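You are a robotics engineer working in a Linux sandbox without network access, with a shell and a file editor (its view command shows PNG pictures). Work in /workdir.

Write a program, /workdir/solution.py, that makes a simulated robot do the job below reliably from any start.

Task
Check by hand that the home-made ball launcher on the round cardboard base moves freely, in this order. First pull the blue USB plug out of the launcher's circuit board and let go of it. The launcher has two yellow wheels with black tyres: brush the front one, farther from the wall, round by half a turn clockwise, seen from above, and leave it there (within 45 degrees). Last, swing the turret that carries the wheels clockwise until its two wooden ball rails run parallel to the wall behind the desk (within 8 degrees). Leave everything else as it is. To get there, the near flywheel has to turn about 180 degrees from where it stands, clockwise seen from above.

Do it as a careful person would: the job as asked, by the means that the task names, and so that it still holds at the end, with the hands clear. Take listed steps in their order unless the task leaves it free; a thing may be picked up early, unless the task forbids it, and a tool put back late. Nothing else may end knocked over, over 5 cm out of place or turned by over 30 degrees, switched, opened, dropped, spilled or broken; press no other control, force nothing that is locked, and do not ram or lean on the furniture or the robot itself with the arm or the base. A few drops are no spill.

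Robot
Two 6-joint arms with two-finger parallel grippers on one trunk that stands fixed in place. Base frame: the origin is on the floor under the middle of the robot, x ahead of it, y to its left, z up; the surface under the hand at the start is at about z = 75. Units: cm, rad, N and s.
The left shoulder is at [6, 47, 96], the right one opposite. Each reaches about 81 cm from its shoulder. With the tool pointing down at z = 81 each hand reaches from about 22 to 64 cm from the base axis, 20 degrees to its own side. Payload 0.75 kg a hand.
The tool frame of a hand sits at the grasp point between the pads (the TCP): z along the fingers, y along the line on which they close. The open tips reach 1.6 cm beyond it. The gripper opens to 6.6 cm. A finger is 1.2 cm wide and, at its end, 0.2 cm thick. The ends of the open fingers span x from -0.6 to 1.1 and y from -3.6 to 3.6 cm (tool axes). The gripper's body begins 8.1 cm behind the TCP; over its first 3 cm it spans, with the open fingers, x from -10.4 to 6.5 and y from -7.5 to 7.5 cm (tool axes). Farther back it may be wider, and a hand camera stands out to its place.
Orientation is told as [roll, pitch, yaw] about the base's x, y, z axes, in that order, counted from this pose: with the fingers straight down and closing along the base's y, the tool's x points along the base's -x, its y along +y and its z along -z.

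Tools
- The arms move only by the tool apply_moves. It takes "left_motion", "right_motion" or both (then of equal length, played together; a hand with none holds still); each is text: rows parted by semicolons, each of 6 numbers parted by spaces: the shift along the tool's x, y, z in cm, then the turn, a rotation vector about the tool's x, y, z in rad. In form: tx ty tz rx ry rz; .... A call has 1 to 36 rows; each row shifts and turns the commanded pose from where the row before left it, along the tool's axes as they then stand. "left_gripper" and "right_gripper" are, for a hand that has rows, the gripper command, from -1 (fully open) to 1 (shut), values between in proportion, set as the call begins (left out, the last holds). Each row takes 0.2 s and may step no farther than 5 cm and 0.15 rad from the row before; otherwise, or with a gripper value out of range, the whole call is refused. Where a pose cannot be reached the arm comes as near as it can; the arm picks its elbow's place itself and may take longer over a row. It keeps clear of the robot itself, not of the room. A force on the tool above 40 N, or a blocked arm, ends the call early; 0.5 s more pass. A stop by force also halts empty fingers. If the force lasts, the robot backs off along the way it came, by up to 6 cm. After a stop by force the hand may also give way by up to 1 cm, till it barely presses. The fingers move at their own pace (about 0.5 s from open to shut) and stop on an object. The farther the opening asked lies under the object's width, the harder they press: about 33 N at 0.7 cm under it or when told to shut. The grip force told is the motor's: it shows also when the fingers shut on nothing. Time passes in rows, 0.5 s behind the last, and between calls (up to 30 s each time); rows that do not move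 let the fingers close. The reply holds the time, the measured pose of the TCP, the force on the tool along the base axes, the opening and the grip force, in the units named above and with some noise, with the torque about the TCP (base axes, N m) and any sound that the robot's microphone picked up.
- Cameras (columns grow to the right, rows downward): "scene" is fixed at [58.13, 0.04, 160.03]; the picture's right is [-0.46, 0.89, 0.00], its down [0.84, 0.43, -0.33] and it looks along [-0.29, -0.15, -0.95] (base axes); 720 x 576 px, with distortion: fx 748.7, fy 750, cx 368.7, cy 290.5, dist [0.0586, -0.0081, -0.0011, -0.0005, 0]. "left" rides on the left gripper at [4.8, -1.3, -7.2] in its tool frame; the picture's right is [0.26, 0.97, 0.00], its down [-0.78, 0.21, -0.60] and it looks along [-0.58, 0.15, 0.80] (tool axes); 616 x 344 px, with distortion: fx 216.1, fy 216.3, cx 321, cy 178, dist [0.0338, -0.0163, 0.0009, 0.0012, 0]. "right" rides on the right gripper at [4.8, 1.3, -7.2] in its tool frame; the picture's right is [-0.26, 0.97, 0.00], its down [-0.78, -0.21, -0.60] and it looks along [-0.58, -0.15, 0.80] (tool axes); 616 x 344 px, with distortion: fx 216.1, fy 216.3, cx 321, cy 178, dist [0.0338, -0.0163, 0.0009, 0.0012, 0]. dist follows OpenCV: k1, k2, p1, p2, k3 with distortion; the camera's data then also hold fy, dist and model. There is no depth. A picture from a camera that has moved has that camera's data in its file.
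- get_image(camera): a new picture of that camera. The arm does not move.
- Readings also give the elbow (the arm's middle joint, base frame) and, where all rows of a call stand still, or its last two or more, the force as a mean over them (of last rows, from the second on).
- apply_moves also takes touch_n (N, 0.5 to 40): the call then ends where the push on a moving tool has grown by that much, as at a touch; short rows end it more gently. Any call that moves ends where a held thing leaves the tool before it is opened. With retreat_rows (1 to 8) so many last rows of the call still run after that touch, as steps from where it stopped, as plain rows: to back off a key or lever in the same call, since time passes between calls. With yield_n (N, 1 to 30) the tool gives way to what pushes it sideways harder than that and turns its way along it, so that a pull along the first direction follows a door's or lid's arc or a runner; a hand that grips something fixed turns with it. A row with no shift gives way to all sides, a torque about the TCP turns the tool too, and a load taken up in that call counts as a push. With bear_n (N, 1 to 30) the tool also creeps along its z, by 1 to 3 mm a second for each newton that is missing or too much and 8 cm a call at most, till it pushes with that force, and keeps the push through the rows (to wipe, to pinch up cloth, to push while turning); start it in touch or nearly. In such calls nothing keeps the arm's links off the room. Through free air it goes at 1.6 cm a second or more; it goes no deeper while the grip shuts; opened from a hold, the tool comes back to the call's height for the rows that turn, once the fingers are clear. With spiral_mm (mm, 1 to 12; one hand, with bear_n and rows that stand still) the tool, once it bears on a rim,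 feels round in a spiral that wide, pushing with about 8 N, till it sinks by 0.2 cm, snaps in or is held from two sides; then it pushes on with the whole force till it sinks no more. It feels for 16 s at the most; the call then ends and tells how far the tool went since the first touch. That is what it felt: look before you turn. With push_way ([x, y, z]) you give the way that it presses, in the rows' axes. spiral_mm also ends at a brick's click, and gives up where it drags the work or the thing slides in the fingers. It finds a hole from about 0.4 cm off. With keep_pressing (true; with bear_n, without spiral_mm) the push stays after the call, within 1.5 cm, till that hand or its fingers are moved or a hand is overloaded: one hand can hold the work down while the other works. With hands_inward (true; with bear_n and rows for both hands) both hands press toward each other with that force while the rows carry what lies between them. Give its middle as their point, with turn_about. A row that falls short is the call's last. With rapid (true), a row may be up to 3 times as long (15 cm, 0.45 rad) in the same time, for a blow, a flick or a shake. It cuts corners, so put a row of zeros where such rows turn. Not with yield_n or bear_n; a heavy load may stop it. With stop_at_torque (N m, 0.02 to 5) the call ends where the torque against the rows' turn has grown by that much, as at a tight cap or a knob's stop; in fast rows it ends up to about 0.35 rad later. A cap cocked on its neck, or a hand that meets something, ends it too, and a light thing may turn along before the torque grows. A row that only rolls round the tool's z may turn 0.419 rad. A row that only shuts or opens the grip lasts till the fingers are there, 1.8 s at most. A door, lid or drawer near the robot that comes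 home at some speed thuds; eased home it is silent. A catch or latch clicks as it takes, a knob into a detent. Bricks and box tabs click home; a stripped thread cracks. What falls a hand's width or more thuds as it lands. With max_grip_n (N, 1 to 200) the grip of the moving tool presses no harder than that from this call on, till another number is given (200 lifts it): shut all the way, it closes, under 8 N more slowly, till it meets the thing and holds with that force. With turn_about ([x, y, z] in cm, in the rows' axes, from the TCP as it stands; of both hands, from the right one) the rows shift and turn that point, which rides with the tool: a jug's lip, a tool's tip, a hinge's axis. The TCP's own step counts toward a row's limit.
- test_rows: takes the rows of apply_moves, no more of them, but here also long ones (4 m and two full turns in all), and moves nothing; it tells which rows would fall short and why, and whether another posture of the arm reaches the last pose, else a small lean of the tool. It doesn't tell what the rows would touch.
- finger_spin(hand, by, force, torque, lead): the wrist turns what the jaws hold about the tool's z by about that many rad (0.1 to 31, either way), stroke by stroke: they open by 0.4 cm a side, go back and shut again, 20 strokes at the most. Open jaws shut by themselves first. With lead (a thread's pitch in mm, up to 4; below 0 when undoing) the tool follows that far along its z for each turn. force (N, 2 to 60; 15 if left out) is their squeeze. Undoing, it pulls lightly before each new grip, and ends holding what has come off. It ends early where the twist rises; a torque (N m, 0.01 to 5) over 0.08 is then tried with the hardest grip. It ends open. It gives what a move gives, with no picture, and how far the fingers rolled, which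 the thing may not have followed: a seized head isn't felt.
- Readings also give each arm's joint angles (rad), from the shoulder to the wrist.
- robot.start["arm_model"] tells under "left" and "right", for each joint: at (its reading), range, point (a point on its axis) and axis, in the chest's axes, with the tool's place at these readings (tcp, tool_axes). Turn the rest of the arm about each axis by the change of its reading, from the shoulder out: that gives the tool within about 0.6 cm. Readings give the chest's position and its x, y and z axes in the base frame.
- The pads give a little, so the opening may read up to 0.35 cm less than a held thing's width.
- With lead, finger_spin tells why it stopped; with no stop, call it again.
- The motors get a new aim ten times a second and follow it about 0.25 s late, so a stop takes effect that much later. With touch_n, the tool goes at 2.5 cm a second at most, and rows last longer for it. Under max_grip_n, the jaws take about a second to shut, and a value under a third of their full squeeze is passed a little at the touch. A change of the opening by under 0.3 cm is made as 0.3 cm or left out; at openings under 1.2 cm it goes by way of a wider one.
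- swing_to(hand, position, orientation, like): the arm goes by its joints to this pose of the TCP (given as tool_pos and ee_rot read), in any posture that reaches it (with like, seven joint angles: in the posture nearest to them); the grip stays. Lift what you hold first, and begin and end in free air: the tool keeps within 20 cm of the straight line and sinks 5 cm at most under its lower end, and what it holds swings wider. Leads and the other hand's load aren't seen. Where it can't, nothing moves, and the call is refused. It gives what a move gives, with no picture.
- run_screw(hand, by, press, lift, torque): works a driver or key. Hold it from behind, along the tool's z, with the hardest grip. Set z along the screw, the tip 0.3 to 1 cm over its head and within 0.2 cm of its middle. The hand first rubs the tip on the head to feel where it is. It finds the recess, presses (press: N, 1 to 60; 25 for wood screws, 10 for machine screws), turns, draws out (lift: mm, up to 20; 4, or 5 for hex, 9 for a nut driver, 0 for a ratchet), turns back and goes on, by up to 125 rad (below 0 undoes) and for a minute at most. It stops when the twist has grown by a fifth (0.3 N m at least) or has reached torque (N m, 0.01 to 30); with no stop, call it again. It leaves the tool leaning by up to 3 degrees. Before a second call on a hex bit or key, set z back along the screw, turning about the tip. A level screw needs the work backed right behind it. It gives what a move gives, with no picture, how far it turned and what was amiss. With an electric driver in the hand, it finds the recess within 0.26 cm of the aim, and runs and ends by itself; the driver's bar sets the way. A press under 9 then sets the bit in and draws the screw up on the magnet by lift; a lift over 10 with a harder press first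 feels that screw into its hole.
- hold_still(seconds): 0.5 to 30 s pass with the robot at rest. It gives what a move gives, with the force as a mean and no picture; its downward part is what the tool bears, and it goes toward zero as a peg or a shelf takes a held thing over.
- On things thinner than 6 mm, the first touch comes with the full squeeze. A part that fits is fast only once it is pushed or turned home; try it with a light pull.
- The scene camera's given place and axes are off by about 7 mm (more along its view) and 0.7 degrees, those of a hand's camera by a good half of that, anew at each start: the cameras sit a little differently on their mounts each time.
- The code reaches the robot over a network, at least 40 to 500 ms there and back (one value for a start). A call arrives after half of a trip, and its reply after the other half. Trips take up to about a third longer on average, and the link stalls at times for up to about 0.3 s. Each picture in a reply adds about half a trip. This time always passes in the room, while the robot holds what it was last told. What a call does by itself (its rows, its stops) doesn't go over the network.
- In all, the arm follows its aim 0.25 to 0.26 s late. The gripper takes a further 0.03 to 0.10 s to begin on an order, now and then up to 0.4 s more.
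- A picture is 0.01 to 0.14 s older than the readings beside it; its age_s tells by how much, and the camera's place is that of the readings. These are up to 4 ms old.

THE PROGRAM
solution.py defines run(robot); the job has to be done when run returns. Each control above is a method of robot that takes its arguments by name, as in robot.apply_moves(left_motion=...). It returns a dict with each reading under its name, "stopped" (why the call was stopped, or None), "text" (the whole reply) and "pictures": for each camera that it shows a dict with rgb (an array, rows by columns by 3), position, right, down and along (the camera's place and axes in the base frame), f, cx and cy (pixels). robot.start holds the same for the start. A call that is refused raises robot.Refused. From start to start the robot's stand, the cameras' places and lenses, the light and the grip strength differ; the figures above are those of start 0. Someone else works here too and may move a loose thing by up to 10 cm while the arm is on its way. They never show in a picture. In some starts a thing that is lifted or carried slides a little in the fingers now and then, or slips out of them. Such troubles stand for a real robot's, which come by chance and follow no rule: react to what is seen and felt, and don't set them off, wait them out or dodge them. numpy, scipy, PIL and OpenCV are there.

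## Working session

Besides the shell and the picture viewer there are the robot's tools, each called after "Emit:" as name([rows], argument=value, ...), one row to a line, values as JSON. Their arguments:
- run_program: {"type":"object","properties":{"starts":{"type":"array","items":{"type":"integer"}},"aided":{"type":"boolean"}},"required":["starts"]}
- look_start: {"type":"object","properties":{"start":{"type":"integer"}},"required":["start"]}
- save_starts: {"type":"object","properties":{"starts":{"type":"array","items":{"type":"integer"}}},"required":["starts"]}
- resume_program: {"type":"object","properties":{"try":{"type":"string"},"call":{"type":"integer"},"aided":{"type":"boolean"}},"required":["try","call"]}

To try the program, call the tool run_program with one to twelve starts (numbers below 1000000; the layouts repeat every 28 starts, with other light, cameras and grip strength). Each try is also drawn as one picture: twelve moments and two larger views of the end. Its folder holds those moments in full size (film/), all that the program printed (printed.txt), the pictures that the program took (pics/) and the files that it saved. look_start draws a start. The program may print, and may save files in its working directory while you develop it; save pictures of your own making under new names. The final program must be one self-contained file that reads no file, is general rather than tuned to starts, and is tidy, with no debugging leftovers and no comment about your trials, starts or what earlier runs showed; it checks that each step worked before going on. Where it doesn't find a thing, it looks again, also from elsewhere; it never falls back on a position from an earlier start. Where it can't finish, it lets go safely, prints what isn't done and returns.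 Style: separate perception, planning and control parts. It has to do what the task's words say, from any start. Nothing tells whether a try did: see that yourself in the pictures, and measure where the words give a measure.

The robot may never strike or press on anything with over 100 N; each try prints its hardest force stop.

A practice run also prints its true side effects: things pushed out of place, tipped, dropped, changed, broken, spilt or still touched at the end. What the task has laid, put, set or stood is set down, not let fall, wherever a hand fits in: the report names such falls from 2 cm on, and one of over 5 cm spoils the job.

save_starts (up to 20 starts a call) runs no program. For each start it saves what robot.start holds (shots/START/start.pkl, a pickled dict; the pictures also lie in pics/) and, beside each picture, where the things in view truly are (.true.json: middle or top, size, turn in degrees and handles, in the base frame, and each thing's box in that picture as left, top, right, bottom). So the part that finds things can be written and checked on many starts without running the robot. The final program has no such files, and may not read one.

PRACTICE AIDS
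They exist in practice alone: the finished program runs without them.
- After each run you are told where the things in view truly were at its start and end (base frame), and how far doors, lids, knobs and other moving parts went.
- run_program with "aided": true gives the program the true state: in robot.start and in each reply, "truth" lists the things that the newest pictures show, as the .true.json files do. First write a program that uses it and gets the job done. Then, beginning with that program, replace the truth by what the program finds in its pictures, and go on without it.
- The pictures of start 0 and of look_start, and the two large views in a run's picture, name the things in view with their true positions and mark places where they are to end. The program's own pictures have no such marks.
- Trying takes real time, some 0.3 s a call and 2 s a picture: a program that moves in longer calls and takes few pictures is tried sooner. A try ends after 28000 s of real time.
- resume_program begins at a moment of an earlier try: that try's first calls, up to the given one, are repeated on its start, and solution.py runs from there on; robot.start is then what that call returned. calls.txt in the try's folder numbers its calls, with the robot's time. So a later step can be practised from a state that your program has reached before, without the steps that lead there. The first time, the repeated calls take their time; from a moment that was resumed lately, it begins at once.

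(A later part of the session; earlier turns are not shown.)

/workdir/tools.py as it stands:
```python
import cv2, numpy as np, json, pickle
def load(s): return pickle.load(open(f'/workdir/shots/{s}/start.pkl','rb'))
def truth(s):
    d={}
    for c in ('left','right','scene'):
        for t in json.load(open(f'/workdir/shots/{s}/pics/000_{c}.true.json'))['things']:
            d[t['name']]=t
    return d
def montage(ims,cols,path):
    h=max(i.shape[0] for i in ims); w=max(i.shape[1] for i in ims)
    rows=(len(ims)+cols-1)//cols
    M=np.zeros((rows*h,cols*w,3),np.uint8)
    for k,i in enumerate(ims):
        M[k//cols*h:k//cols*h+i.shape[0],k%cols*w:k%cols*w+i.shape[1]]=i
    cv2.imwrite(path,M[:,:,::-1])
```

View /workdir/v/a.png

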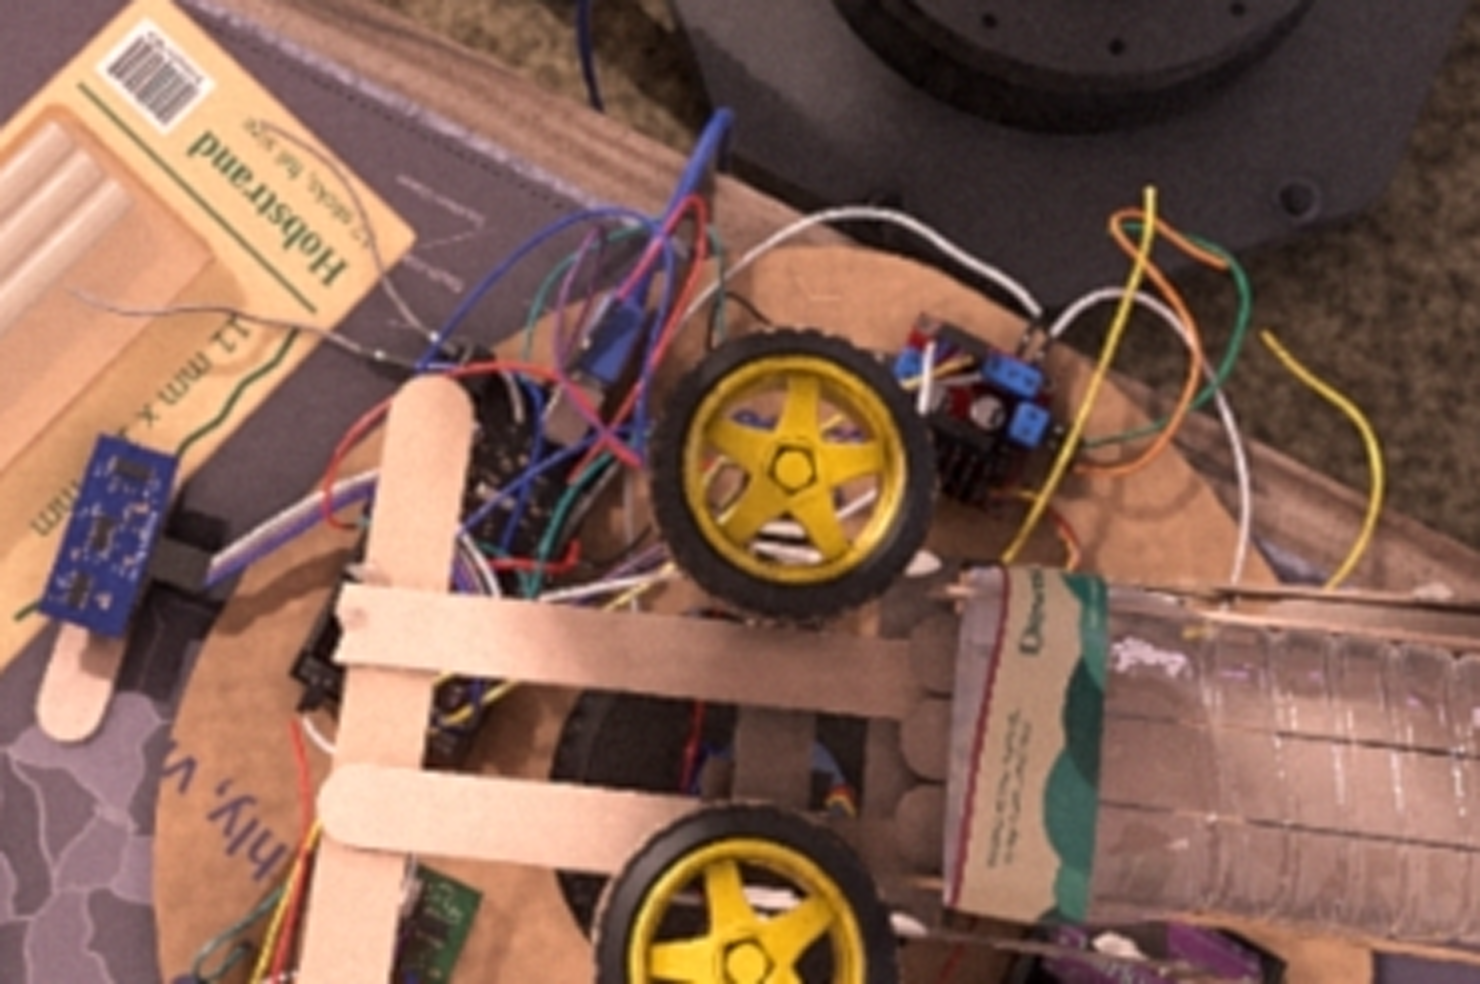

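View /workdir/v/m1.png

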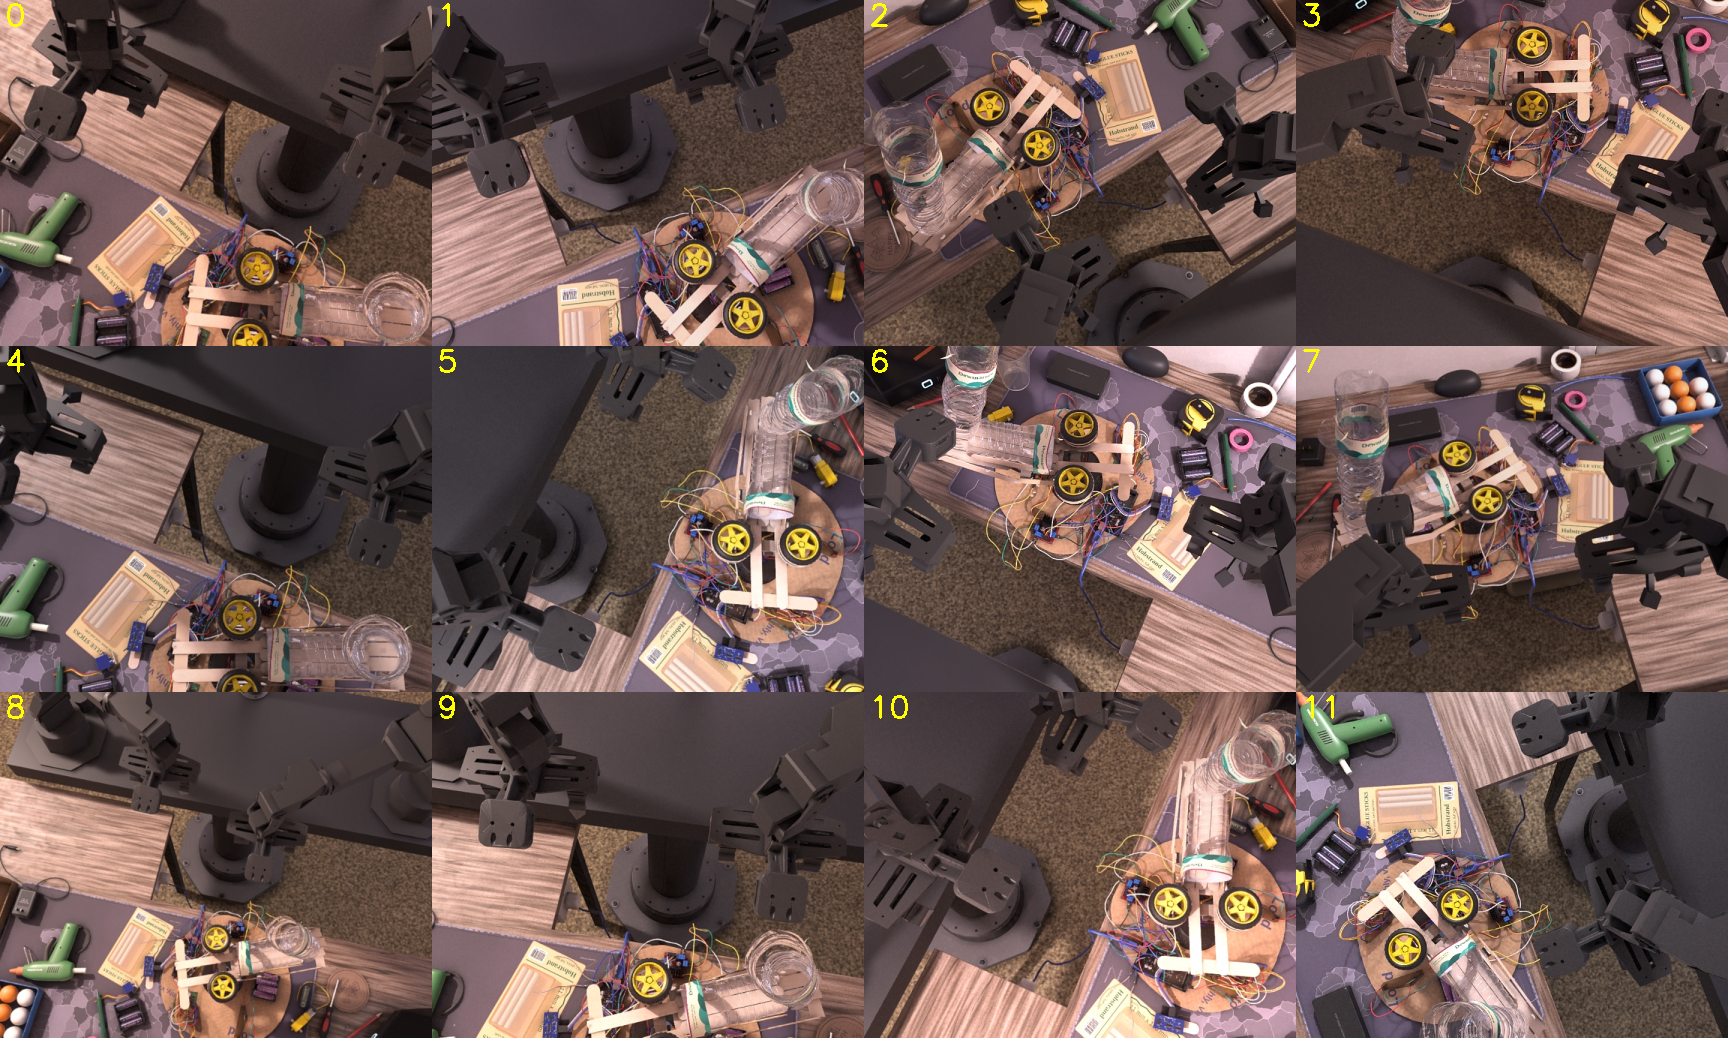

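View /workdir/v/m2.png

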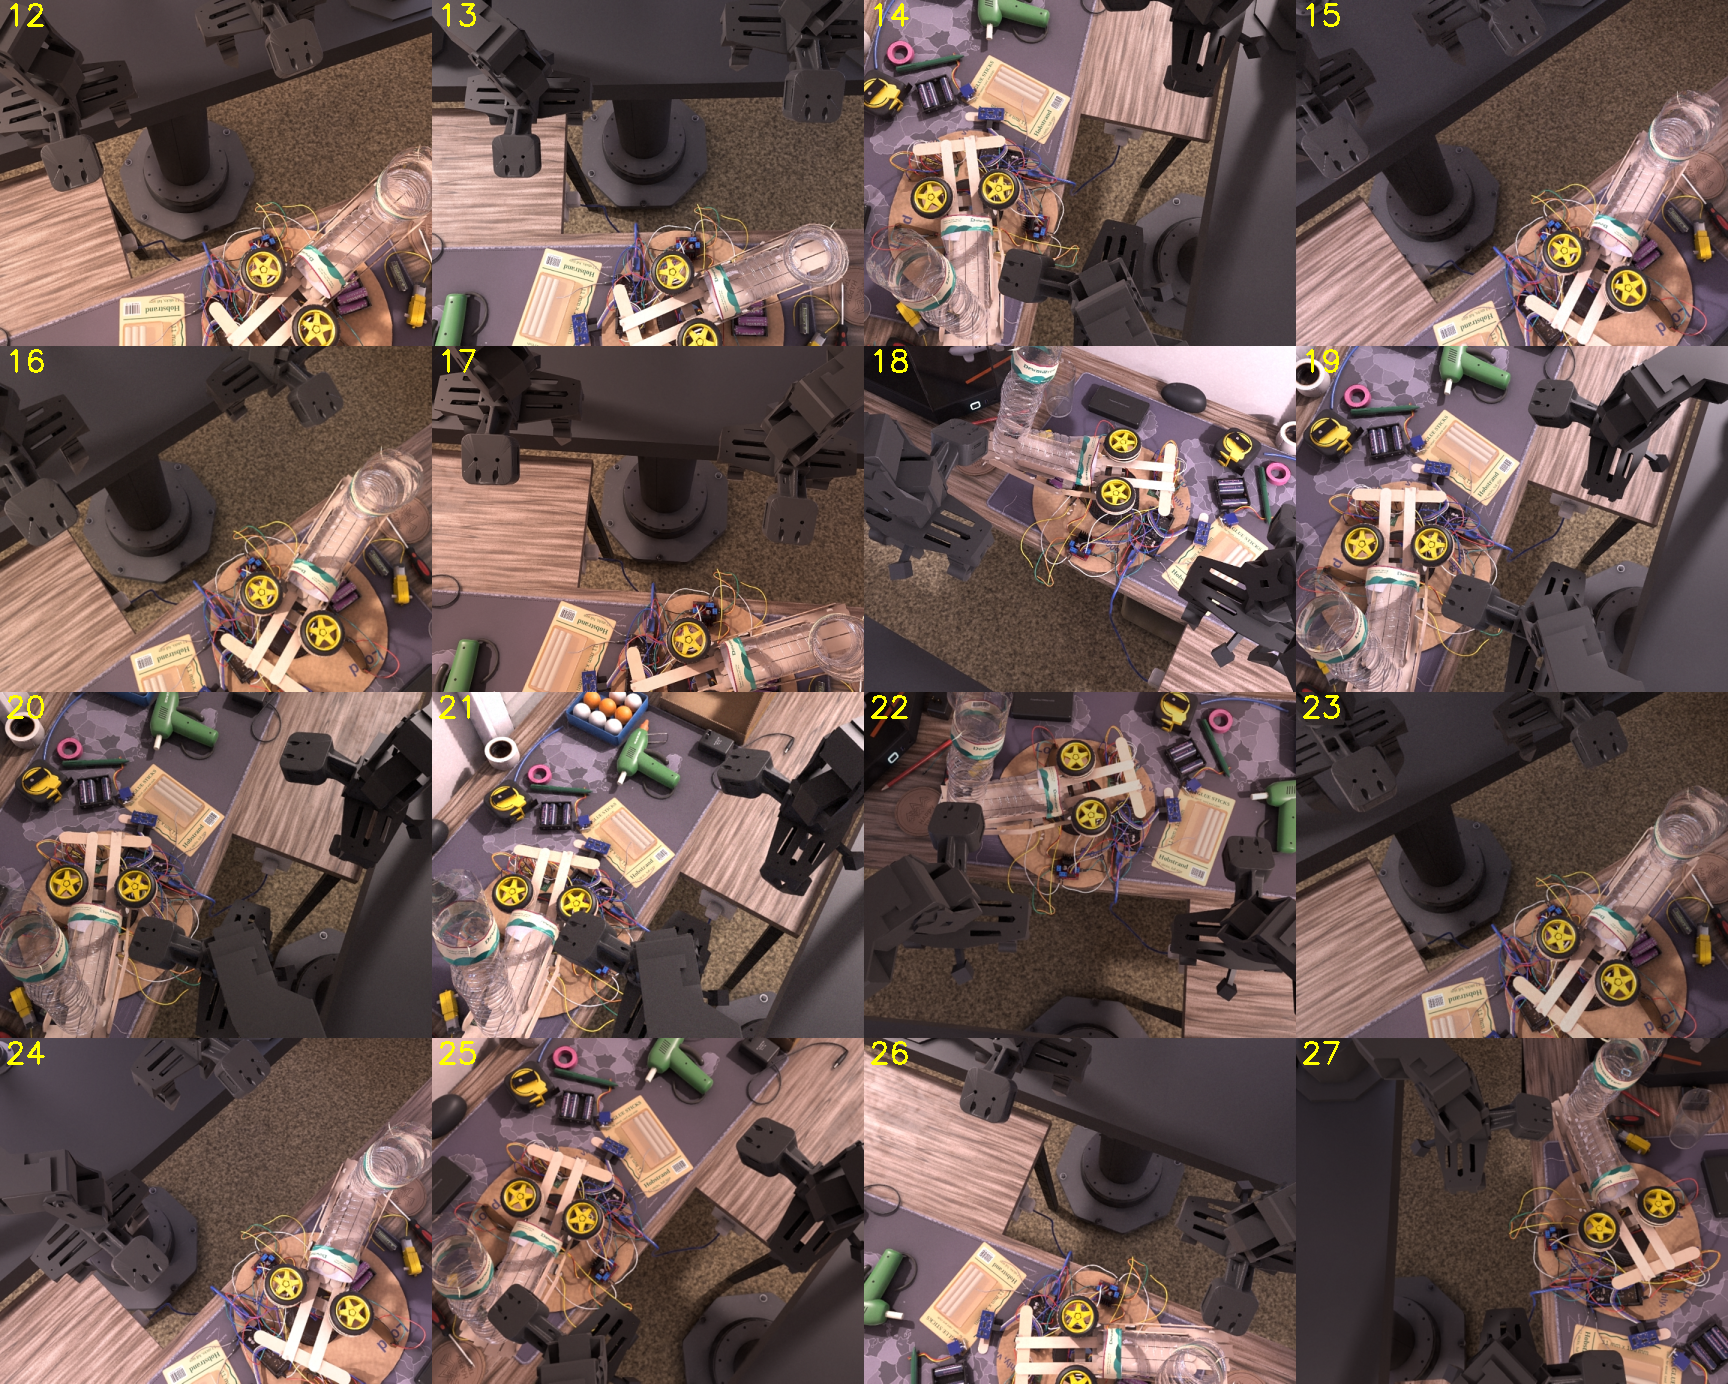

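```bash
cd /workdir; cat > lib0.py <<'E'
import numpy as np, pickle, cv2
from scipy.spatial.transform import Rotation as Rot
R0=np.diag([-1.,1.,-1.])
def rpy(r): return Rot.from_euler('xyz',r).as_matrix()@R0
def torpy(R): return Rot.from_matrix(R@R0.T).as_euler('xyz')
def ori(tilt=0,yaw=0,spin=0):
    return Rot.from_euler('z',yaw,degrees=True).as_matrix()@Rot.from_euler('y',-tilt,degrees=True).as_matrix()@R0@Rot.from_euler('z',spin,degrees=True).as_matrix()
class Bot:
    def __init__(s,robot):
        s.r=robot; s.last=robot.start; s.cmd={h:s.pose(h) for h in('left','right')}; s.n=0; s.log=[]
    def pose(s,h): return np.array(s.last[h+'_tool_pos'],float),rpy(s.last[h+'_ee_rot'])
    def rows(s,h,p,R,step=3,turn=.14):
        p0,Ra=s.cmd[h]; p=np.array(p,float)
        rv=Rot.from_matrix(Ra.T@R).as_rotvec()
        n=max(1,int(np.ceil(max(np.linalg.norm(p-p0)/step,np.linalg.norm(rv)/turn))))
        out=[]
        for k in range(n):
            Rk=Ra@Rot.from_rotvec(rv*k/n).as_matrix()
            out.append(np.r_[Rk.T@(p-p0)/n,rv/n])
        return out
    def go(s,h,p,R=None,grip=None,step=3,turn=.14,hold=0,**kw):
        if R is None: R=s.cmd[h][1]
        rows=s.rows(h,p,R,step,turn)+[np.zeros(6)]*hold
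        for i in range(0,len(rows),36):
            a={h+'_motion':';'.join(' '.join('%.4f'%x for x in r) for r in rows[i:i+36])}
            if grip is not None: a[h+'_gripper']=grip
            s.last=s.r.apply_moves(**a,**kw)
            if s.last['stopped']: break
        s.cmd[h]=(np.array(p,float),R)
        q,Q=s.pose(h)
        print(h,'cmd',np.round(p,2),'got',q,'err',np.round(q-p,2),'rot err',np.round(np.degrees(Rot.from_matrix(Q@R.T).as_rotvec()),1),'F',s.last[h+'_ft_force'],'w',s.last[h+'_gripper_width'],s.last[h+'_finger_force'],'J',s.last[h+'_joint angles'],s.last['stopped'],list(s.last['pictures']))
        s.log.append(s.last)
        return s.last
    def pic(s,c):
        r=s.r.get_image(camera=c); s.log.append(r); return r['pictures'][c]
    def save(s): pickle.dump(s.log,open('log.pkl','wb'))
E
cat lib0.py > solution.py; cat >> solution.py <<'E'
def run(robot):
    b=Bot(robot)
    r=b.go('left',[25,28,108],ori())
    print(r['text'])
    b.go('right',[36,-15,108],ori())
    b.go('right',[47,-4,108],ori())
    b.pic('right')
    b.go('right',[48,-2,100],ori(-15))
    b.pic('right')
    b.go('right',[40,-6,100],ori(0))
    b.go('right',[33,-6,90],ori(0))
    b.pic('right')
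    b.go('right',[35,-6,84],ori(20))
    b.pic('right')
    b.go('right',[38,-6,80],ori(50))
    b.pic('right')
    b.go('right',[35,-6,90],ori(20))
    b.go('right',[35,-20,95],ori(0))
    b.go('right',[44,-20,88],ori(0,60))
    b.pic('right')
    b.go('right',[46,-17,84],ori(20,70))
    r=b.pic('right')
    print(b.log[-1]['text'])
    b.go('right',[40,-22,100],ori(0,0))
    b.save()
E
```

```text
(no output)
```

Emit:
run_program(starts=[0], aided=true)

```text
start 0: the program ran to its end; ended at 23 s after 20 calls; force stops 0; side effects: none; picture: runs/003_start0/film.png
truly, at the start (base frame, cm): usb plug middle [45.3, -5.9, 76.7], turned -90.0 degrees; near flywheel middle [48.1, 0.1, 90.0], turned to -0.0 degrees (shut 0.0, open 360.0); launcher turret middle [49.3, 12.1, 97.4], turned to 20.0 degrees (shut 0.0, open 30.0); jumper wire middle [46.5, -5.7, 83.3]; jumper wire middle [47.0, -6.9, 83.2]; jumper wire middle [47.9, -0.2, 81.0]; jumper wire middle [37.3, 7.7, 74.6]; jumper wire middle [42.9, 6.5, 76.6]; hot glue stick middle [51.8, -23.9, 76.3], turned -16.0 degrees; hot glue stick middle [52.1, -22.7, 76.3], turned -16.0 degrees; jumper wire middle [37.0, 8.6, 74.1]; hot glue stick middle [52.4, -21.5, 76.3], turned -16.0 degrees; far flywheel middle [58.0, 3.6, 90.2], turned to -0.0 degrees (shut 0.0, open 360.0); jumper wire middle [42.5, 10.1, 75.9]; jumper wire middle [49.6, -16.1, 76.2]; jumper wire middle [45.2, -14.2, 75.5]
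truly, at the end (base frame, cm): usb plug middle [45.3, -5.9, 76.7], turned -90.0 degrees; near flywheel middle [48.1, 0.1, 90.0], turned to -0.0 degrees (shut 0.0, open 360.0); launcher turret middle [49.3, 12.1, 97.4], turned to 20.0 degrees (shut 0.0, open 30.0); hot glue stick middle [51.8, -23.9, 76.3], turned -16.0 degrees; jumper wire middle [47.0, -6.9, 83.2]; hot glue stick middle [52.1, -22.7, 76.3], turned -16.0 degrees; jumper wire middle [46.5, -5.7, 83.3]; hot glue stick middle [52.4, -21.5, 76.3], turned -16.0 degrees; jumper wire middle [45.2, -14.2, 75.5]; jumper wire middle [49.6, -16.1, 76.2]; opened glue stick pack middle [52.4, -20.1, 76.0], turned -106.0 degrees; adapter cord middle [40.4, -51.3, 75.5]; 9 volt adapter middle [47.2, -50.5, 77.6], turned -90.0 degrees; jumper wire middle [44.2, -5.0, 77.6]; glue gun middle [57.5, -40.5, 77.1], turned -78.0 degrees; jumper wire middle [43.4, -4.9, 76.3]
truly, parts that move: near flywheel turns from 0 (shut) to 360 (open) degrees: -0 at the start, -0 to -0 on the way, -0 at the end; launcher turret turns from 0 (shut) to 30 (open) degrees: 20 at the start, 20 to 20 on the way, 20 at the end; far flywheel turns from 0 (shut) to 360 (open) degrees: -0 at the start, -0 to -0 on the way, -0 at the end
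.003, 1.609, 0.56]
right_elbow: [13.2, -42.49, 125.42]
left joints allow a turn about the tool's z of: [3.84, -2.269]
chest position: [0.01, 0.0, 96.02]
chest axes: [[1.0, 0.0, 0.0], [0.0, 1.0, 0.0], [0.0, 0.0, 1.0]]
right cmd [ 36 -15 108] got [ 35.89 -15.07 108.23] err [-0.11 -0.07  0.23] rot err [ 0.2 -0.4 -0.1] F [-13.2, -14.3, -11.4] w 6.59 0.1 J [0.82, 0.281, 0.0, 1.121, -0.002, 1.733, 0.82] None []
right cmd [ 47  -4 108] got [ 41.13  -9.42 108.38] err [-5.87 -5.42  0.38] rot err [ 0.4 -0.7 -0.1] F [-9.6, -10.2, -5.1] w 6.59 0.0 J [0.82, 0.77, 0.0, 0.279, -0.003, 2.079, 0.82] None []
right cmd [ 48  -2 100] got [ 41.36  -9.05 105.63] err [-6.64 -7.05  5.63] rot err [  0.2 -10.8   0.4] F [-0.3, -1.2, 1.6] w 6.59 0.0 J [0.799, 0.843, 0.0, 0.239, 0.063, 2.108, 0.824] None []
right cmd [ 40  -6 100] got [ 33.92 -12.61 103.06] err [-6.08 -6.61  3.06] rot err [-0.9 -9.3 -0.1] F [11.2, 14.6, 4.5] w 6.59 0.1 J [0.951, 0.229, 0.0, 1.379, -0.141, 1.454, 0.963] None []
right cmd [33 -6 90] got [ 28.68 -13.12  92.41] err [-4.32 -7.12  2.41] rot err [-0.7 -9.9 -0.2] F [5.7, 10.3, 2.1] w 6.59 0.0 J [1.058, 0.199, 0.0, 1.789, -0.176, 1.086, 1.136] None []
right cmd [35 -6 84] got [ 31.76 -12.91  87.67] err [-3.24 -6.91  3.67] rot err [  0.6 -10.7  -0.4] F [1.2, 2.8, 5.4] w 6.59 0.1 J [1.141, 0.271, 0.0, 1.963, -0.702, 0.796, 1.625] None []
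right cmd [38 -6 80] got [ 35.33 -12.8   84.2 ] err [-2.67 -6.8   4.2 ] rot err [  0.9 -10.2  -0.6] F [2.1, 4.4, 4.3] w 6.59 0.0 J [1.232, 0.51, 0.0, 2.054, -1.534, 0.96, 2.48] None []
right cmd [35 -6 90] got [ 30.31 -13.32  91.79] err [-4.69 -7.32  1.79] rot err [ -1.8 -10.3   0.4] F [-1.7, -1.3, -9.4] w 6.59 0.0 J [1.176, 0.182, 0.0, 1.927, -0.628, 0.942, 1.515] None []
right cmd [ 35 -20  95] got [ 29.52 -26.56  97.64] err [-5.48 -6.56  2.64] rot err [ -0.5 -10.4   0.4] F [9.3, 11.5, 0.0] w 6.59 0.1 J [0.801, -0.192, 0.0, 2.077, -0.148, 1.138, 0.85] None []
right cmd [ 44 -20  88] got [ 39.18 -27.14  92.84] err [-4.82 -7.14  4.84] rot err [-0.3 -9.9 -0.1] F [-12.0, -5.4, -1.0] w 6.59 0.0 J [0.59, 0.093, 0.0, 1.92, -0.119, 0.991, -0.398] None []
right cmd [ 46 -17  84] got [ 42.33 -23.79  89.67] err [-3.67 -6.79  5.67] rot err [  0.2 -10.7   0.3] F [1.8, 2.4, 7.0] w 6.59 0.0 J [0.501, 0.145, 0.0, 2.033, 0.281, 0.555, -0.967] None []
taken
right cmd [ 40 -22 100] got [ 33.52 -29.11 102.82] err [-6.48 -7.11  2.82] rot err [-0.6 -9.2  0.1] F [1.4, 0.5, -8.0] w 6.59 0.1 J [0.641, -0.176, 0.0, 1.881, -0.106, 1.314, 0.658] None []
```

```bash
cd /workdir; ls -R runs/003_start0; cat runs/003_start0/calls.txt; head -30 runs/003_start0/printed.txt; python3 -c "
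from tools import *
import glob
fs=sorted(glob.glob('runs/003_start0/pics/*right.png'))
montage([cv2.resize(cv2.imread(f)[:,:,::-1],None,fx=1.4,fy=1.4) for f in fs],2,'v/a.png')
"
```

```text
runs/003_start0:
calls.txt
film
film.png
log.pkl
pics
printed.txt
solution.py

runs/003_start0/film:
00_0s.png
01_0s.png
02_5s.png
03_5s.png
04_5s.png
05_12s.png
06_12s.png
07_19s.png
08_19s.png
09_19s.png
10_23s.png
11_23s.png

runs/003_start0/pics:
000_left.json
000_left.png
000_right.json
000_right.png
000_scene.json
000_scene.png
005_right.json
005_right.png
007_right.json
007_right.png
010_right.json
010_right.png
013_right.json
013_right.png
015_right.json
015_right.png
020_right.json
020_right.png
022_right.json
022_right.png
1 2.2 s apply_moves
2 3.7 s apply_moves
3 5.2 s apply_moves
4 5.5 s get_image
5 6.6 s apply_moves
6 6.8 s get_image
7 8.3 s apply_moves
8 10.0 s apply_moves
9 10.2 s get_image
10 11.7 s apply_moves
11 11.8 s get_image
12 13.3 s apply_moves
13 13.5 s get_image
14 15.0 s apply_moves
15 16.6 s apply_moves
16 18.9 s apply_moves
17 19.0 s get_image
18 20.6 s apply_moves
19 20.7 s get_image
20 23.4 s apply_moves
left cmd [ 25  28 108] got [ 25.15  27.7  107.78] err [ 0.15 -0.3  -0.22] rot err [-0.3 -0.   0.1] F [7.9, -9.1, 3.4] w 6.59 0.0 J [0.787, -0.29, 0.0, 1.817, 0.003, 1.611, 0.787] None []
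time: 2.2
left_tool_pos: [25.15, 27.7, 107.78]
left_ee_rot: [-0.005, 0.0, 0.002]
left_ft_force: [7.9, -9.1, 3.4]
left_wrist_torque: [-0.28, -0.37, 0.02]
left_gripper_width: 6.59
left_finger_force: 0.0
left_joint angles: [0.787, -0.29, 0.0, 1.817, 0.003, 1.611, 0.787]
left_elbow: [4.0, 49.0, 126.51]
right_tool_pos: [38.4, -26.52, 106.28]
right_ee_rot: [-0.002, 0.008, 0.002]
right_ft_force: [-2.9, -1.4, -2.7]
right_wrist_torque: [0.13, -0.13, -0.01]
right_gripper_width: 6.59
right_finger_force: 0.0
right_joint angles: [0.562, 0.086, 0.0, 1.456, 0.003, 1.609, 0.56]
right_elbow: [13.2, -42.49, 125.42]
left joints allow a turn about the tool's z of: [3.84, -2.269]
chest position: [0.01, 0.0, 96.02]
chest axes: [[1.0, 0.0, 0.0], [0.0, 1.0, 0.0], [0.0, 0.0, 1.0]]
right cmd [ 36 -15 108] got [ 35.89 -15.07 108.23] err [-0.11 -0.07  0.23] rot err [ 0.2 -0.4 -0.1] F [-13.2, -14.3, -11.4] w 6.59 0.1 J [0.82, 0.281, 0.0, 1.121, -0.002, 1.733, 0.82] None []
right cmd [ 47  -4 108] got [ 41.13  -9.42 108.38] err [-5.87 -5.42  0.38] rot err [ 0.4 -0.7 -0.1] F [-9.6, -10.2, -5.1] w 6.59 0.0 J [0.82, 0.77, 0.0, 0.279, -0.003, 2.079, 0.82] None []
right cmd [ 48  -2 100] got [ 41.36  -9.05 105.63] err [-6.64 -7.05  5.63] rot err [  0.2 -10.8   0.4] F [-0.3, -1.2, 1.6] w 6.59 0.0 J [0.799, 0.843, 0.0, 0.239, 0.063, 2.108, 0.824] None []
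right cmd [ 40  -6 100] got [ 33.92 -12.61 103.06] err [-6.08 -6.61  3.06] rot err [-0.9 -9.3 -0.1] F [11.2, 14.6, 4.5] w 6.59 0.1 J [0.951, 0.229, 0.0, 1.379, -0.141, 1.454, 0.963] None []
right cmd [33 -6 90] got [ 28.68 -13.12  92.41] err [-4.32 -7.12  2.41] rot err [-0.7 -9.9 -0.2] F [5.7, 10.3, 2.1] w 6.59 0.0 J [1.058, 0.199, 0.0, 1.789, -0.176, 1.086, 1.136] None []
right cmd [35 -6 84] got [ 31.76 -12.91  87.67] err [-3.24 -6.91  3.67] rot err [  0.6 -10.7  -0.4] F [1.2, 2.8, 5.4] w 6.59 0.1 J [1.141, 0.271, 0.0, 1.963, -0.702, 0.796, 1.625] None []
right cmd [38 -6 80] got [ 35.33 -12.8   84.2 ] err [-2.67 -6.8   4.2 ] rot err [  0.9 -10.2  -0.6] F [2.1, 4.4, 4.3] w 6.59 0.0 J [1.232, 0.51, 0.0, 2.054, -1.534, 0.96, 2.48] None []
right cmd [35 -6 90] got [ 30.31 -13.32  91.79] err [-4.69 -7.32  1.79] rot err [ -1.8 -10.3   0.4] F [-1.7, -1.3, -9.4] w 6.59 0.0 J [1.176, 0.182, 0.0, 1.927, -0.628, 0.942, 1.515] None []
right cmd [ 35 -20  95] got [ 29.52 -26.56  97.64] err [-5.48 -6.56  2.64] rot err [ -0.5 -10.4   0.4] F [9.3, 11.5, 0.0] w 6.59 0.1 J [0.801, -0.192, 0.0, 2.077, -0.148, 1.138, 0.85] None []
```

View /workdir/v/a.png

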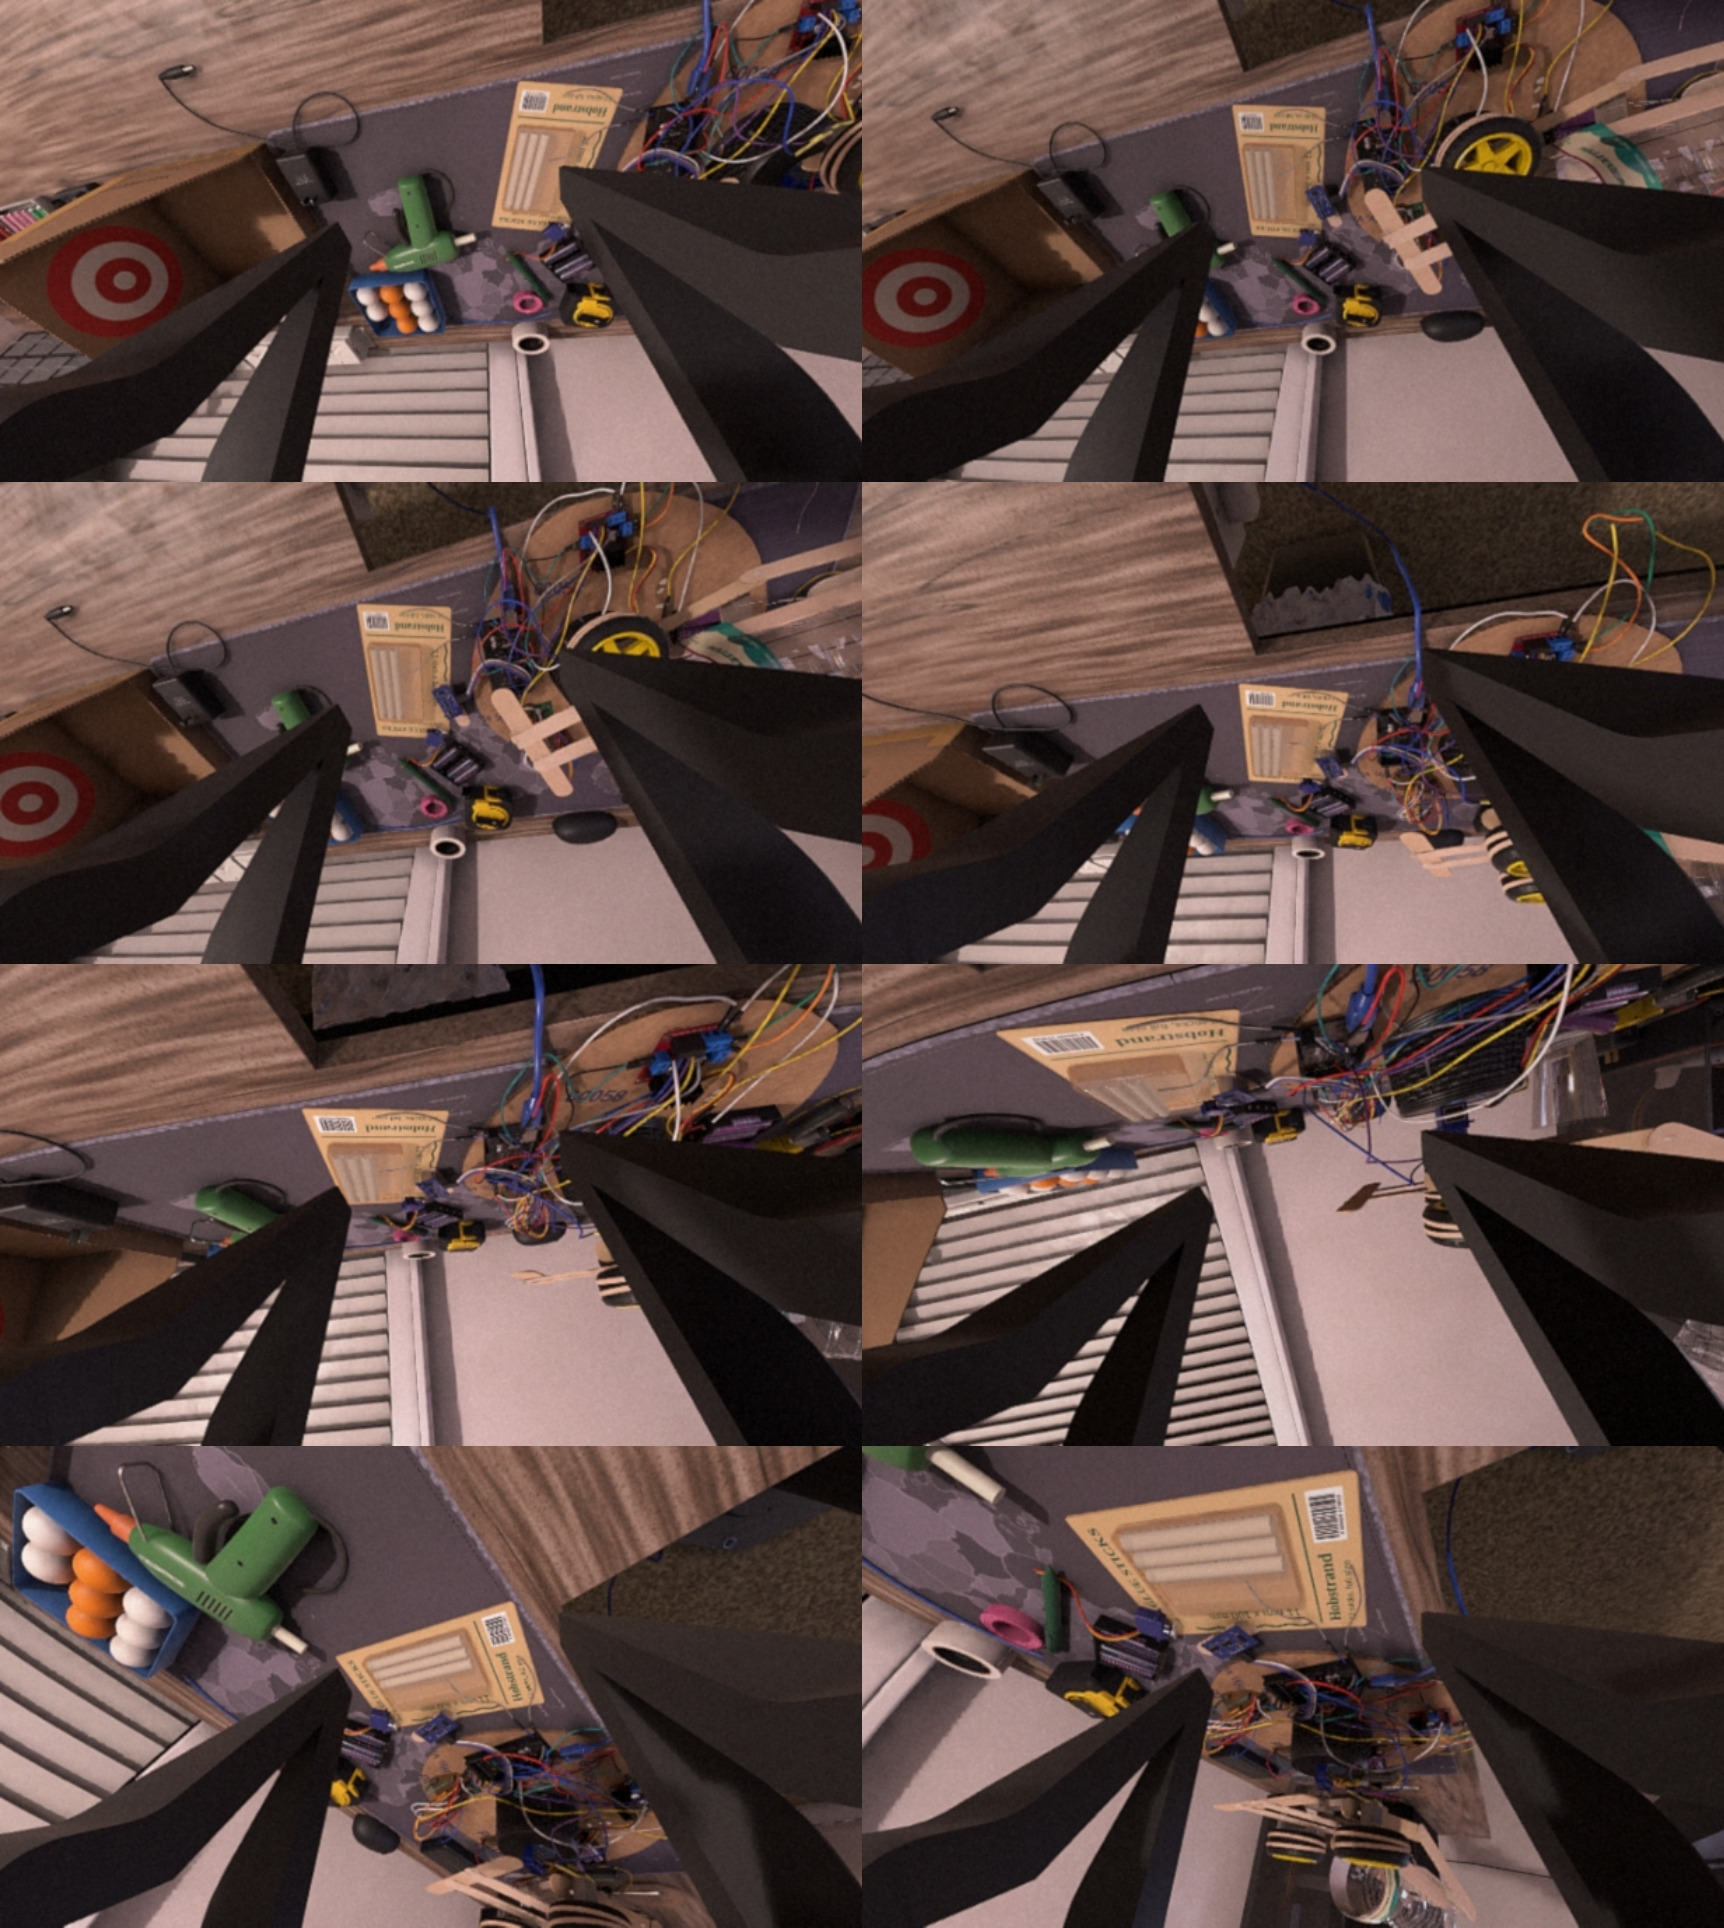

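View /workdir/runs/003_start0/film.png

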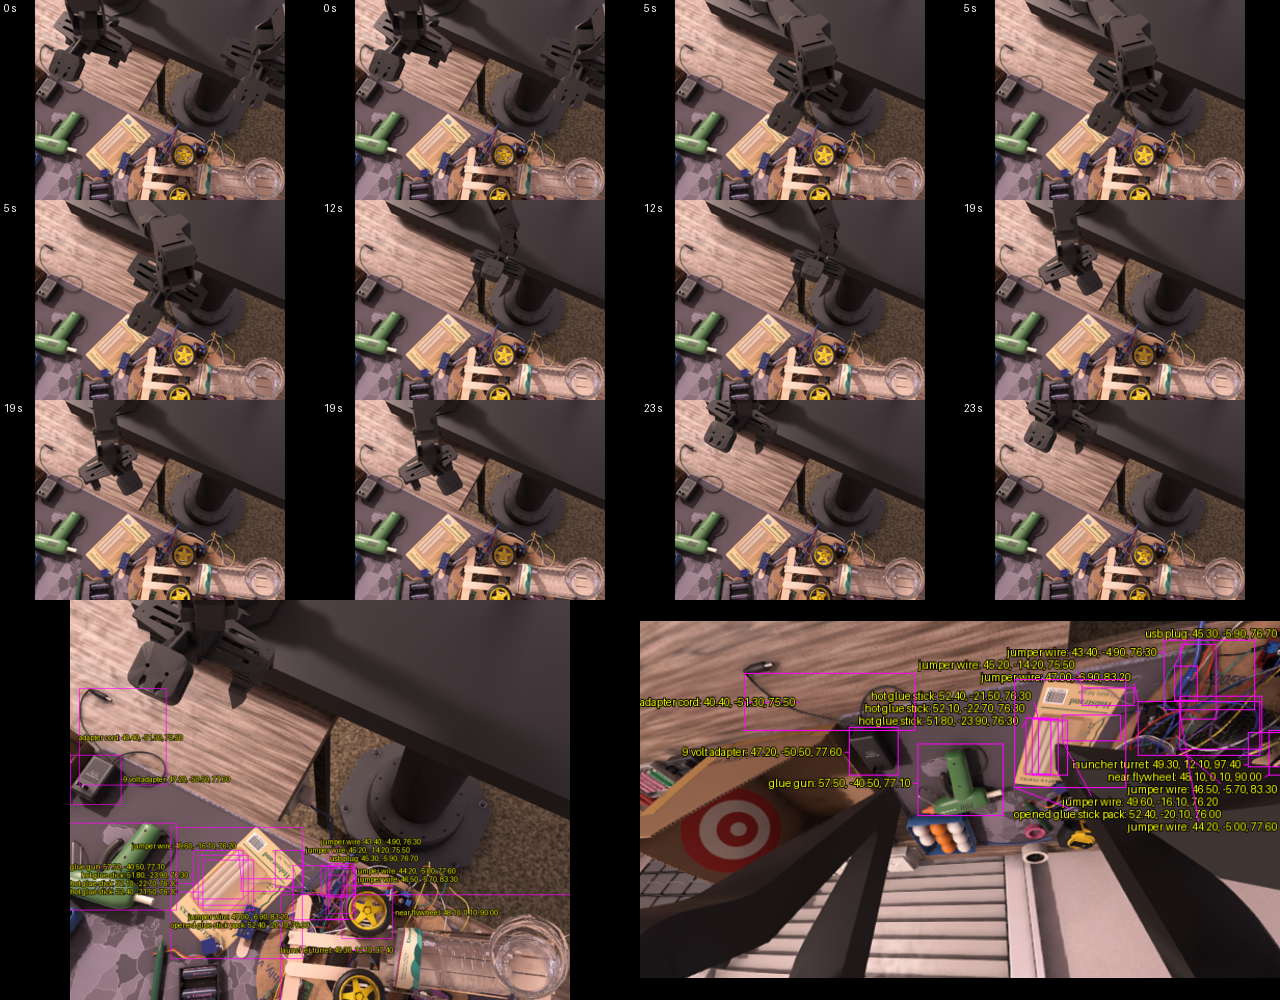

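```bash
cd /workdir; cat > kin.py <<'E'
import numpy as np
from scipy.spatial.transform import Rotation as Rot
from scipy.optimize import least_squares
from lib0 import *
from tools import *
AM=load(0)['arm_model']
def fk(h,q,am=AM,links=False):
    m=am[h]; R=np.eye(3); t=np.zeros(3); pts=[]
    for i in range(7):
        a=np.array(m['axis'][i]); p=np.array(m['point'][i])
        pts.append(R@p+t+[0,0,96.02])
        if i==2: continue
        Q=Rot.from_rotvec(a/np.linalg.norm(a)*(q[i]-m['at'][i])).as_matrix()
        t=t+R@(p-Q@p); R=R@Q
    P=R@np.array(m['tcp'])+t+[0,0,96.02]; O=R@np.array(m['tool_axes']).T
    return (P,O,pts) if links else (P,O)
def ik(h,p,R,q0=None):
    m=AM[h]; idx=[0,1,3,4,5,6]
    q0=np.array(m['at'] if q0 is None else q0,float)
    lo=np.array(m['range'])[idx,0];hi=np.array(m['range'])[idx,1]
    def f(x):
        q=np.zeros(7);q[idx]=x;P,O=fk(h,q)
        return np.r_[P-p,20*Rot.from_matrix(O@R.T).as_rotvec()]
    r=least_squares(f,np.clip(q0[idx],lo+1e-3,hi-1e-3),bounds=(lo,hi))
    q=np.zeros(7);q[idx]=r.x
    return q,np.linalg.norm(r.fun)
if __name__=='__main__':
    np.set_printoptions(precision=2,suppress=True)
    for h in('right','left'):
      for P in([44.3,-5.9,77.3],[49.3,-5.9,77.3],[49.3,-.9,77.3]):
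        for T in(20,35,45,60):
          for sp in (0,180):
            best=[]
            for j in ((0,) if sp==0 else (-2,2)):
                q0=np.array(AM[h]['at']);q0[6]+=j
                best.append(ik(h,P,ori(T,0,sp),q0))
            q,e=min(best,key=lambda x:x[1])
            print(h,P,T,sp,q,round(e,2))
E
python3 kin.py
```

```text
right [44.3, -5.9, 77.3] 20 0 [ 0.92  0.83  0.    1.29 -0.37  0.84  1.14] 0.0
right [44.3, -5.9, 77.3] 20 180 [ 0.92  0.83  0.    1.29 -0.38  0.84 -2.  ] 0.0
right [44.3, -5.9, 77.3] 35 0 [ 0.99  0.8   0.    1.45 -0.83  0.71  1.59] 0.0
right [44.3, -5.9, 77.3] 35 180 [ 0.99  0.81  0.    1.45  2.31 -0.71  1.59] 0.0
right [44.3, -5.9, 77.3] 45 0 [ 1.04  0.82  0.    1.51 -1.16  0.73  1.92] 0.0
right [44.3, -5.9, 77.3] 45 180 [ 1.04  0.82  0.    1.51 -1.16  0.73 -1.22] 0.0
right [44.3, -5.9, 77.3] 60 0 [ 1.1   0.89  0.    1.56 -1.55  0.88  2.31] 0.0
right [44.3, -5.9, 77.3] 60 180 [ 1.1   0.89  0.    1.56  1.59 -0.88  2.31] 0.0
right [49.3, -5.9, 77.3] 20 0 [ 0.85  0.94  0.    1.07 -0.33  0.92  1.01] 0.0
right [49.3, -5.9, 77.3] 20 180 [ 0.85  0.94  0.    1.07 -0.33  0.92 -2.13] 0.0
right [49.3, -5.9, 77.3] 35 0 [ 0.91  0.89  0.    1.27 -0.75  0.73  1.42] 0.0
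right [49.3, -5.9, 77.3] 35 180 [ 0.91  0.89  0.    1.27 -0.75  0.73 -1.72] 0.0
right [49.3, -5.9, 77.3] 45 0 [ 0.95  0.89  0.    1.36 -1.1   0.7   1.76] 0.0
right [49.3, -5.9, 77.3] 45 180 [ 0.95  0.89  0.    1.36  2.04 -0.7   1.77] 0.0
right [49.3, -5.9, 77.3] 60 0 [ 1.01  0.94  0.    1.43 -1.55  0.82  2.21] 0.0
right [49.3, -5.9, 77.3] 60 180 [ 1.01  0.94  0.    1.43  1.59 -0.82  2.21] 0.0
right [49.3, -0.9, 77.3] 20 0 [ 0.9   1.13  0.    0.69 -0.3   1.12  1.  ] 0.0
right [49.3, -0.9, 77.3] 20 180 [ 0.9   1.13  0.    0.69 -0.3   1.12 -2.14] 0.0
right [49.3, -0.9, 77.3] 35 0 [ 0.97  1.03  0.    0.97 -0.66  0.88  1.33] 0.0
right [49.3, -0.9, 77.3] 35 180 [ 0.97  1.03  0.    0.97  2.48 -0.88  1.33] 0.0
right [49.3, -0.9, 77.3] 45 0 [ 1.01  1.02  0.    1.08 -0.96  0.82  1.61] 0.0
right [49.3, -0.9, 77.3] 45 180 [ 1.01  1.02  0.    1.08  2.18 -0.82  1.62] 0.0
right [49.3, -0.9, 77.3] 60 0 [ 1.06  1.06  0.    1.16 -1.39  0.87  2.01] 0.0
right [49.3, -0.9, 77.3] 60 180 [ 1.06  1.06  0.    1.16  1.75 -0.87  2.02] 0.0
left [44.3, -5.9, 77.3] 20 0 [ 1.03  1.22  0.    0.5  -0.31  1.21  1.11] 1.21
left [44.3, -5.9, 77.3] 20 180 [ 1.03  1.22  0.    0.5  -0.32  1.21 -2.03] 1.21
left [44.3, -5.9, 77.3] 35 0 [ 1.1   1.22  0.    0.6  -0.61  1.11  1.32] 0.0
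left [44.3, -5.9, 77.3] 35 180 [ 1.1   1.21  0.    0.6   2.53 -1.1   1.32] 0.0
left [44.3, -5.9, 77.3] 45 0 [ 1.14  1.18  0.    0.74 -0.85  1.02  1.53] 0.0
left [44.3, -5.9, 77.3] 45 180 [ 1.14  1.18  0.    0.74  2.29 -1.02  1.54] 0.0
left [44.3, -5.9, 77.3] 60 0 [ 1.19  1.21  0.    0.83 -1.21  1.03  1.84] 0.0
left [44.3, -5.9, 77.3] 60 180 [ 1.19  1.21  0.    0.83  1.93 -1.03  1.84] 0.0
left [49.3, -5.9, 77.3] 20 0 [ 0.96  1.22  0.    0.51 -0.3   1.12  1.04] 3.19
left [49.3, -5.9, 77.3] 20 180 [ 0.96  1.22  0.    0.51 -0.3   1.12 -2.1 ] 3.18
left [49.3, -5.9, 77.3] 35 0 [ 1.02  1.22  0.    0.58 -0.59  1.01  1.24] 1.73
left [49.3, -5.9, 77.3] 35 180 [ 1.02  1.22  0.    0.58  2.55 -1.01  1.24] 1.72
left [49.3, -5.9, 77.3] 45 0 [ 1.06  1.22  0.    0.66 -0.82  0.96  1.43] 1.21
left [49.3, -5.9, 77.3] 45 180 [ 1.06  1.22  0.    0.66  2.32 -0.96  1.43] 1.2
left [49.3, -5.9, 77.3] 60 0 [ 1.11  1.22  0.    0.79 -1.22  0.93  1.77] 1.31
left [49.3, -5.9, 77.3] 60 180 [ 1.11  1.22  0.    0.79  1.92 -0.93  1.78] 1.31
left [49.3, -0.9, 77.3] 20 0 [ 0.92  1.22  0.    0.5  -0.29  1.21  0.99] 0.24
left [49.3, -0.9, 77.3] 20 180 [ 0.92  1.22  0.    0.5  -0.3   1.21 -2.15] 0.24
left [49.3, -0.9, 77.3] 35 0 [ 0.98  1.1   0.    0.83 -0.63  0.94  1.29] 0.0
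left [49.3, -0.9, 77.3] 35 180 [ 0.98  1.1   0.    0.83  2.51 -0.94  1.29] 0.0
left [49.3, -0.9, 77.3] 45 0 [ 1.02  1.08  0.    0.95 -0.91  0.87  1.55] 0.0
left [49.3, -0.9, 77.3] 45 180 [ 1.02  1.08  0.    0.96  2.23 -0.87  1.56] 0.0
left [49.3, -0.9, 77.3] 60 0 [ 1.07  1.11  0.    1.05 -1.33  0.9   1.94] 0.0
left [49.3, -0.9, 77.3] 60 180 [ 1.07  1.11  0.    1.05 -1.33  0.9  -1.2 ] 0.0
```

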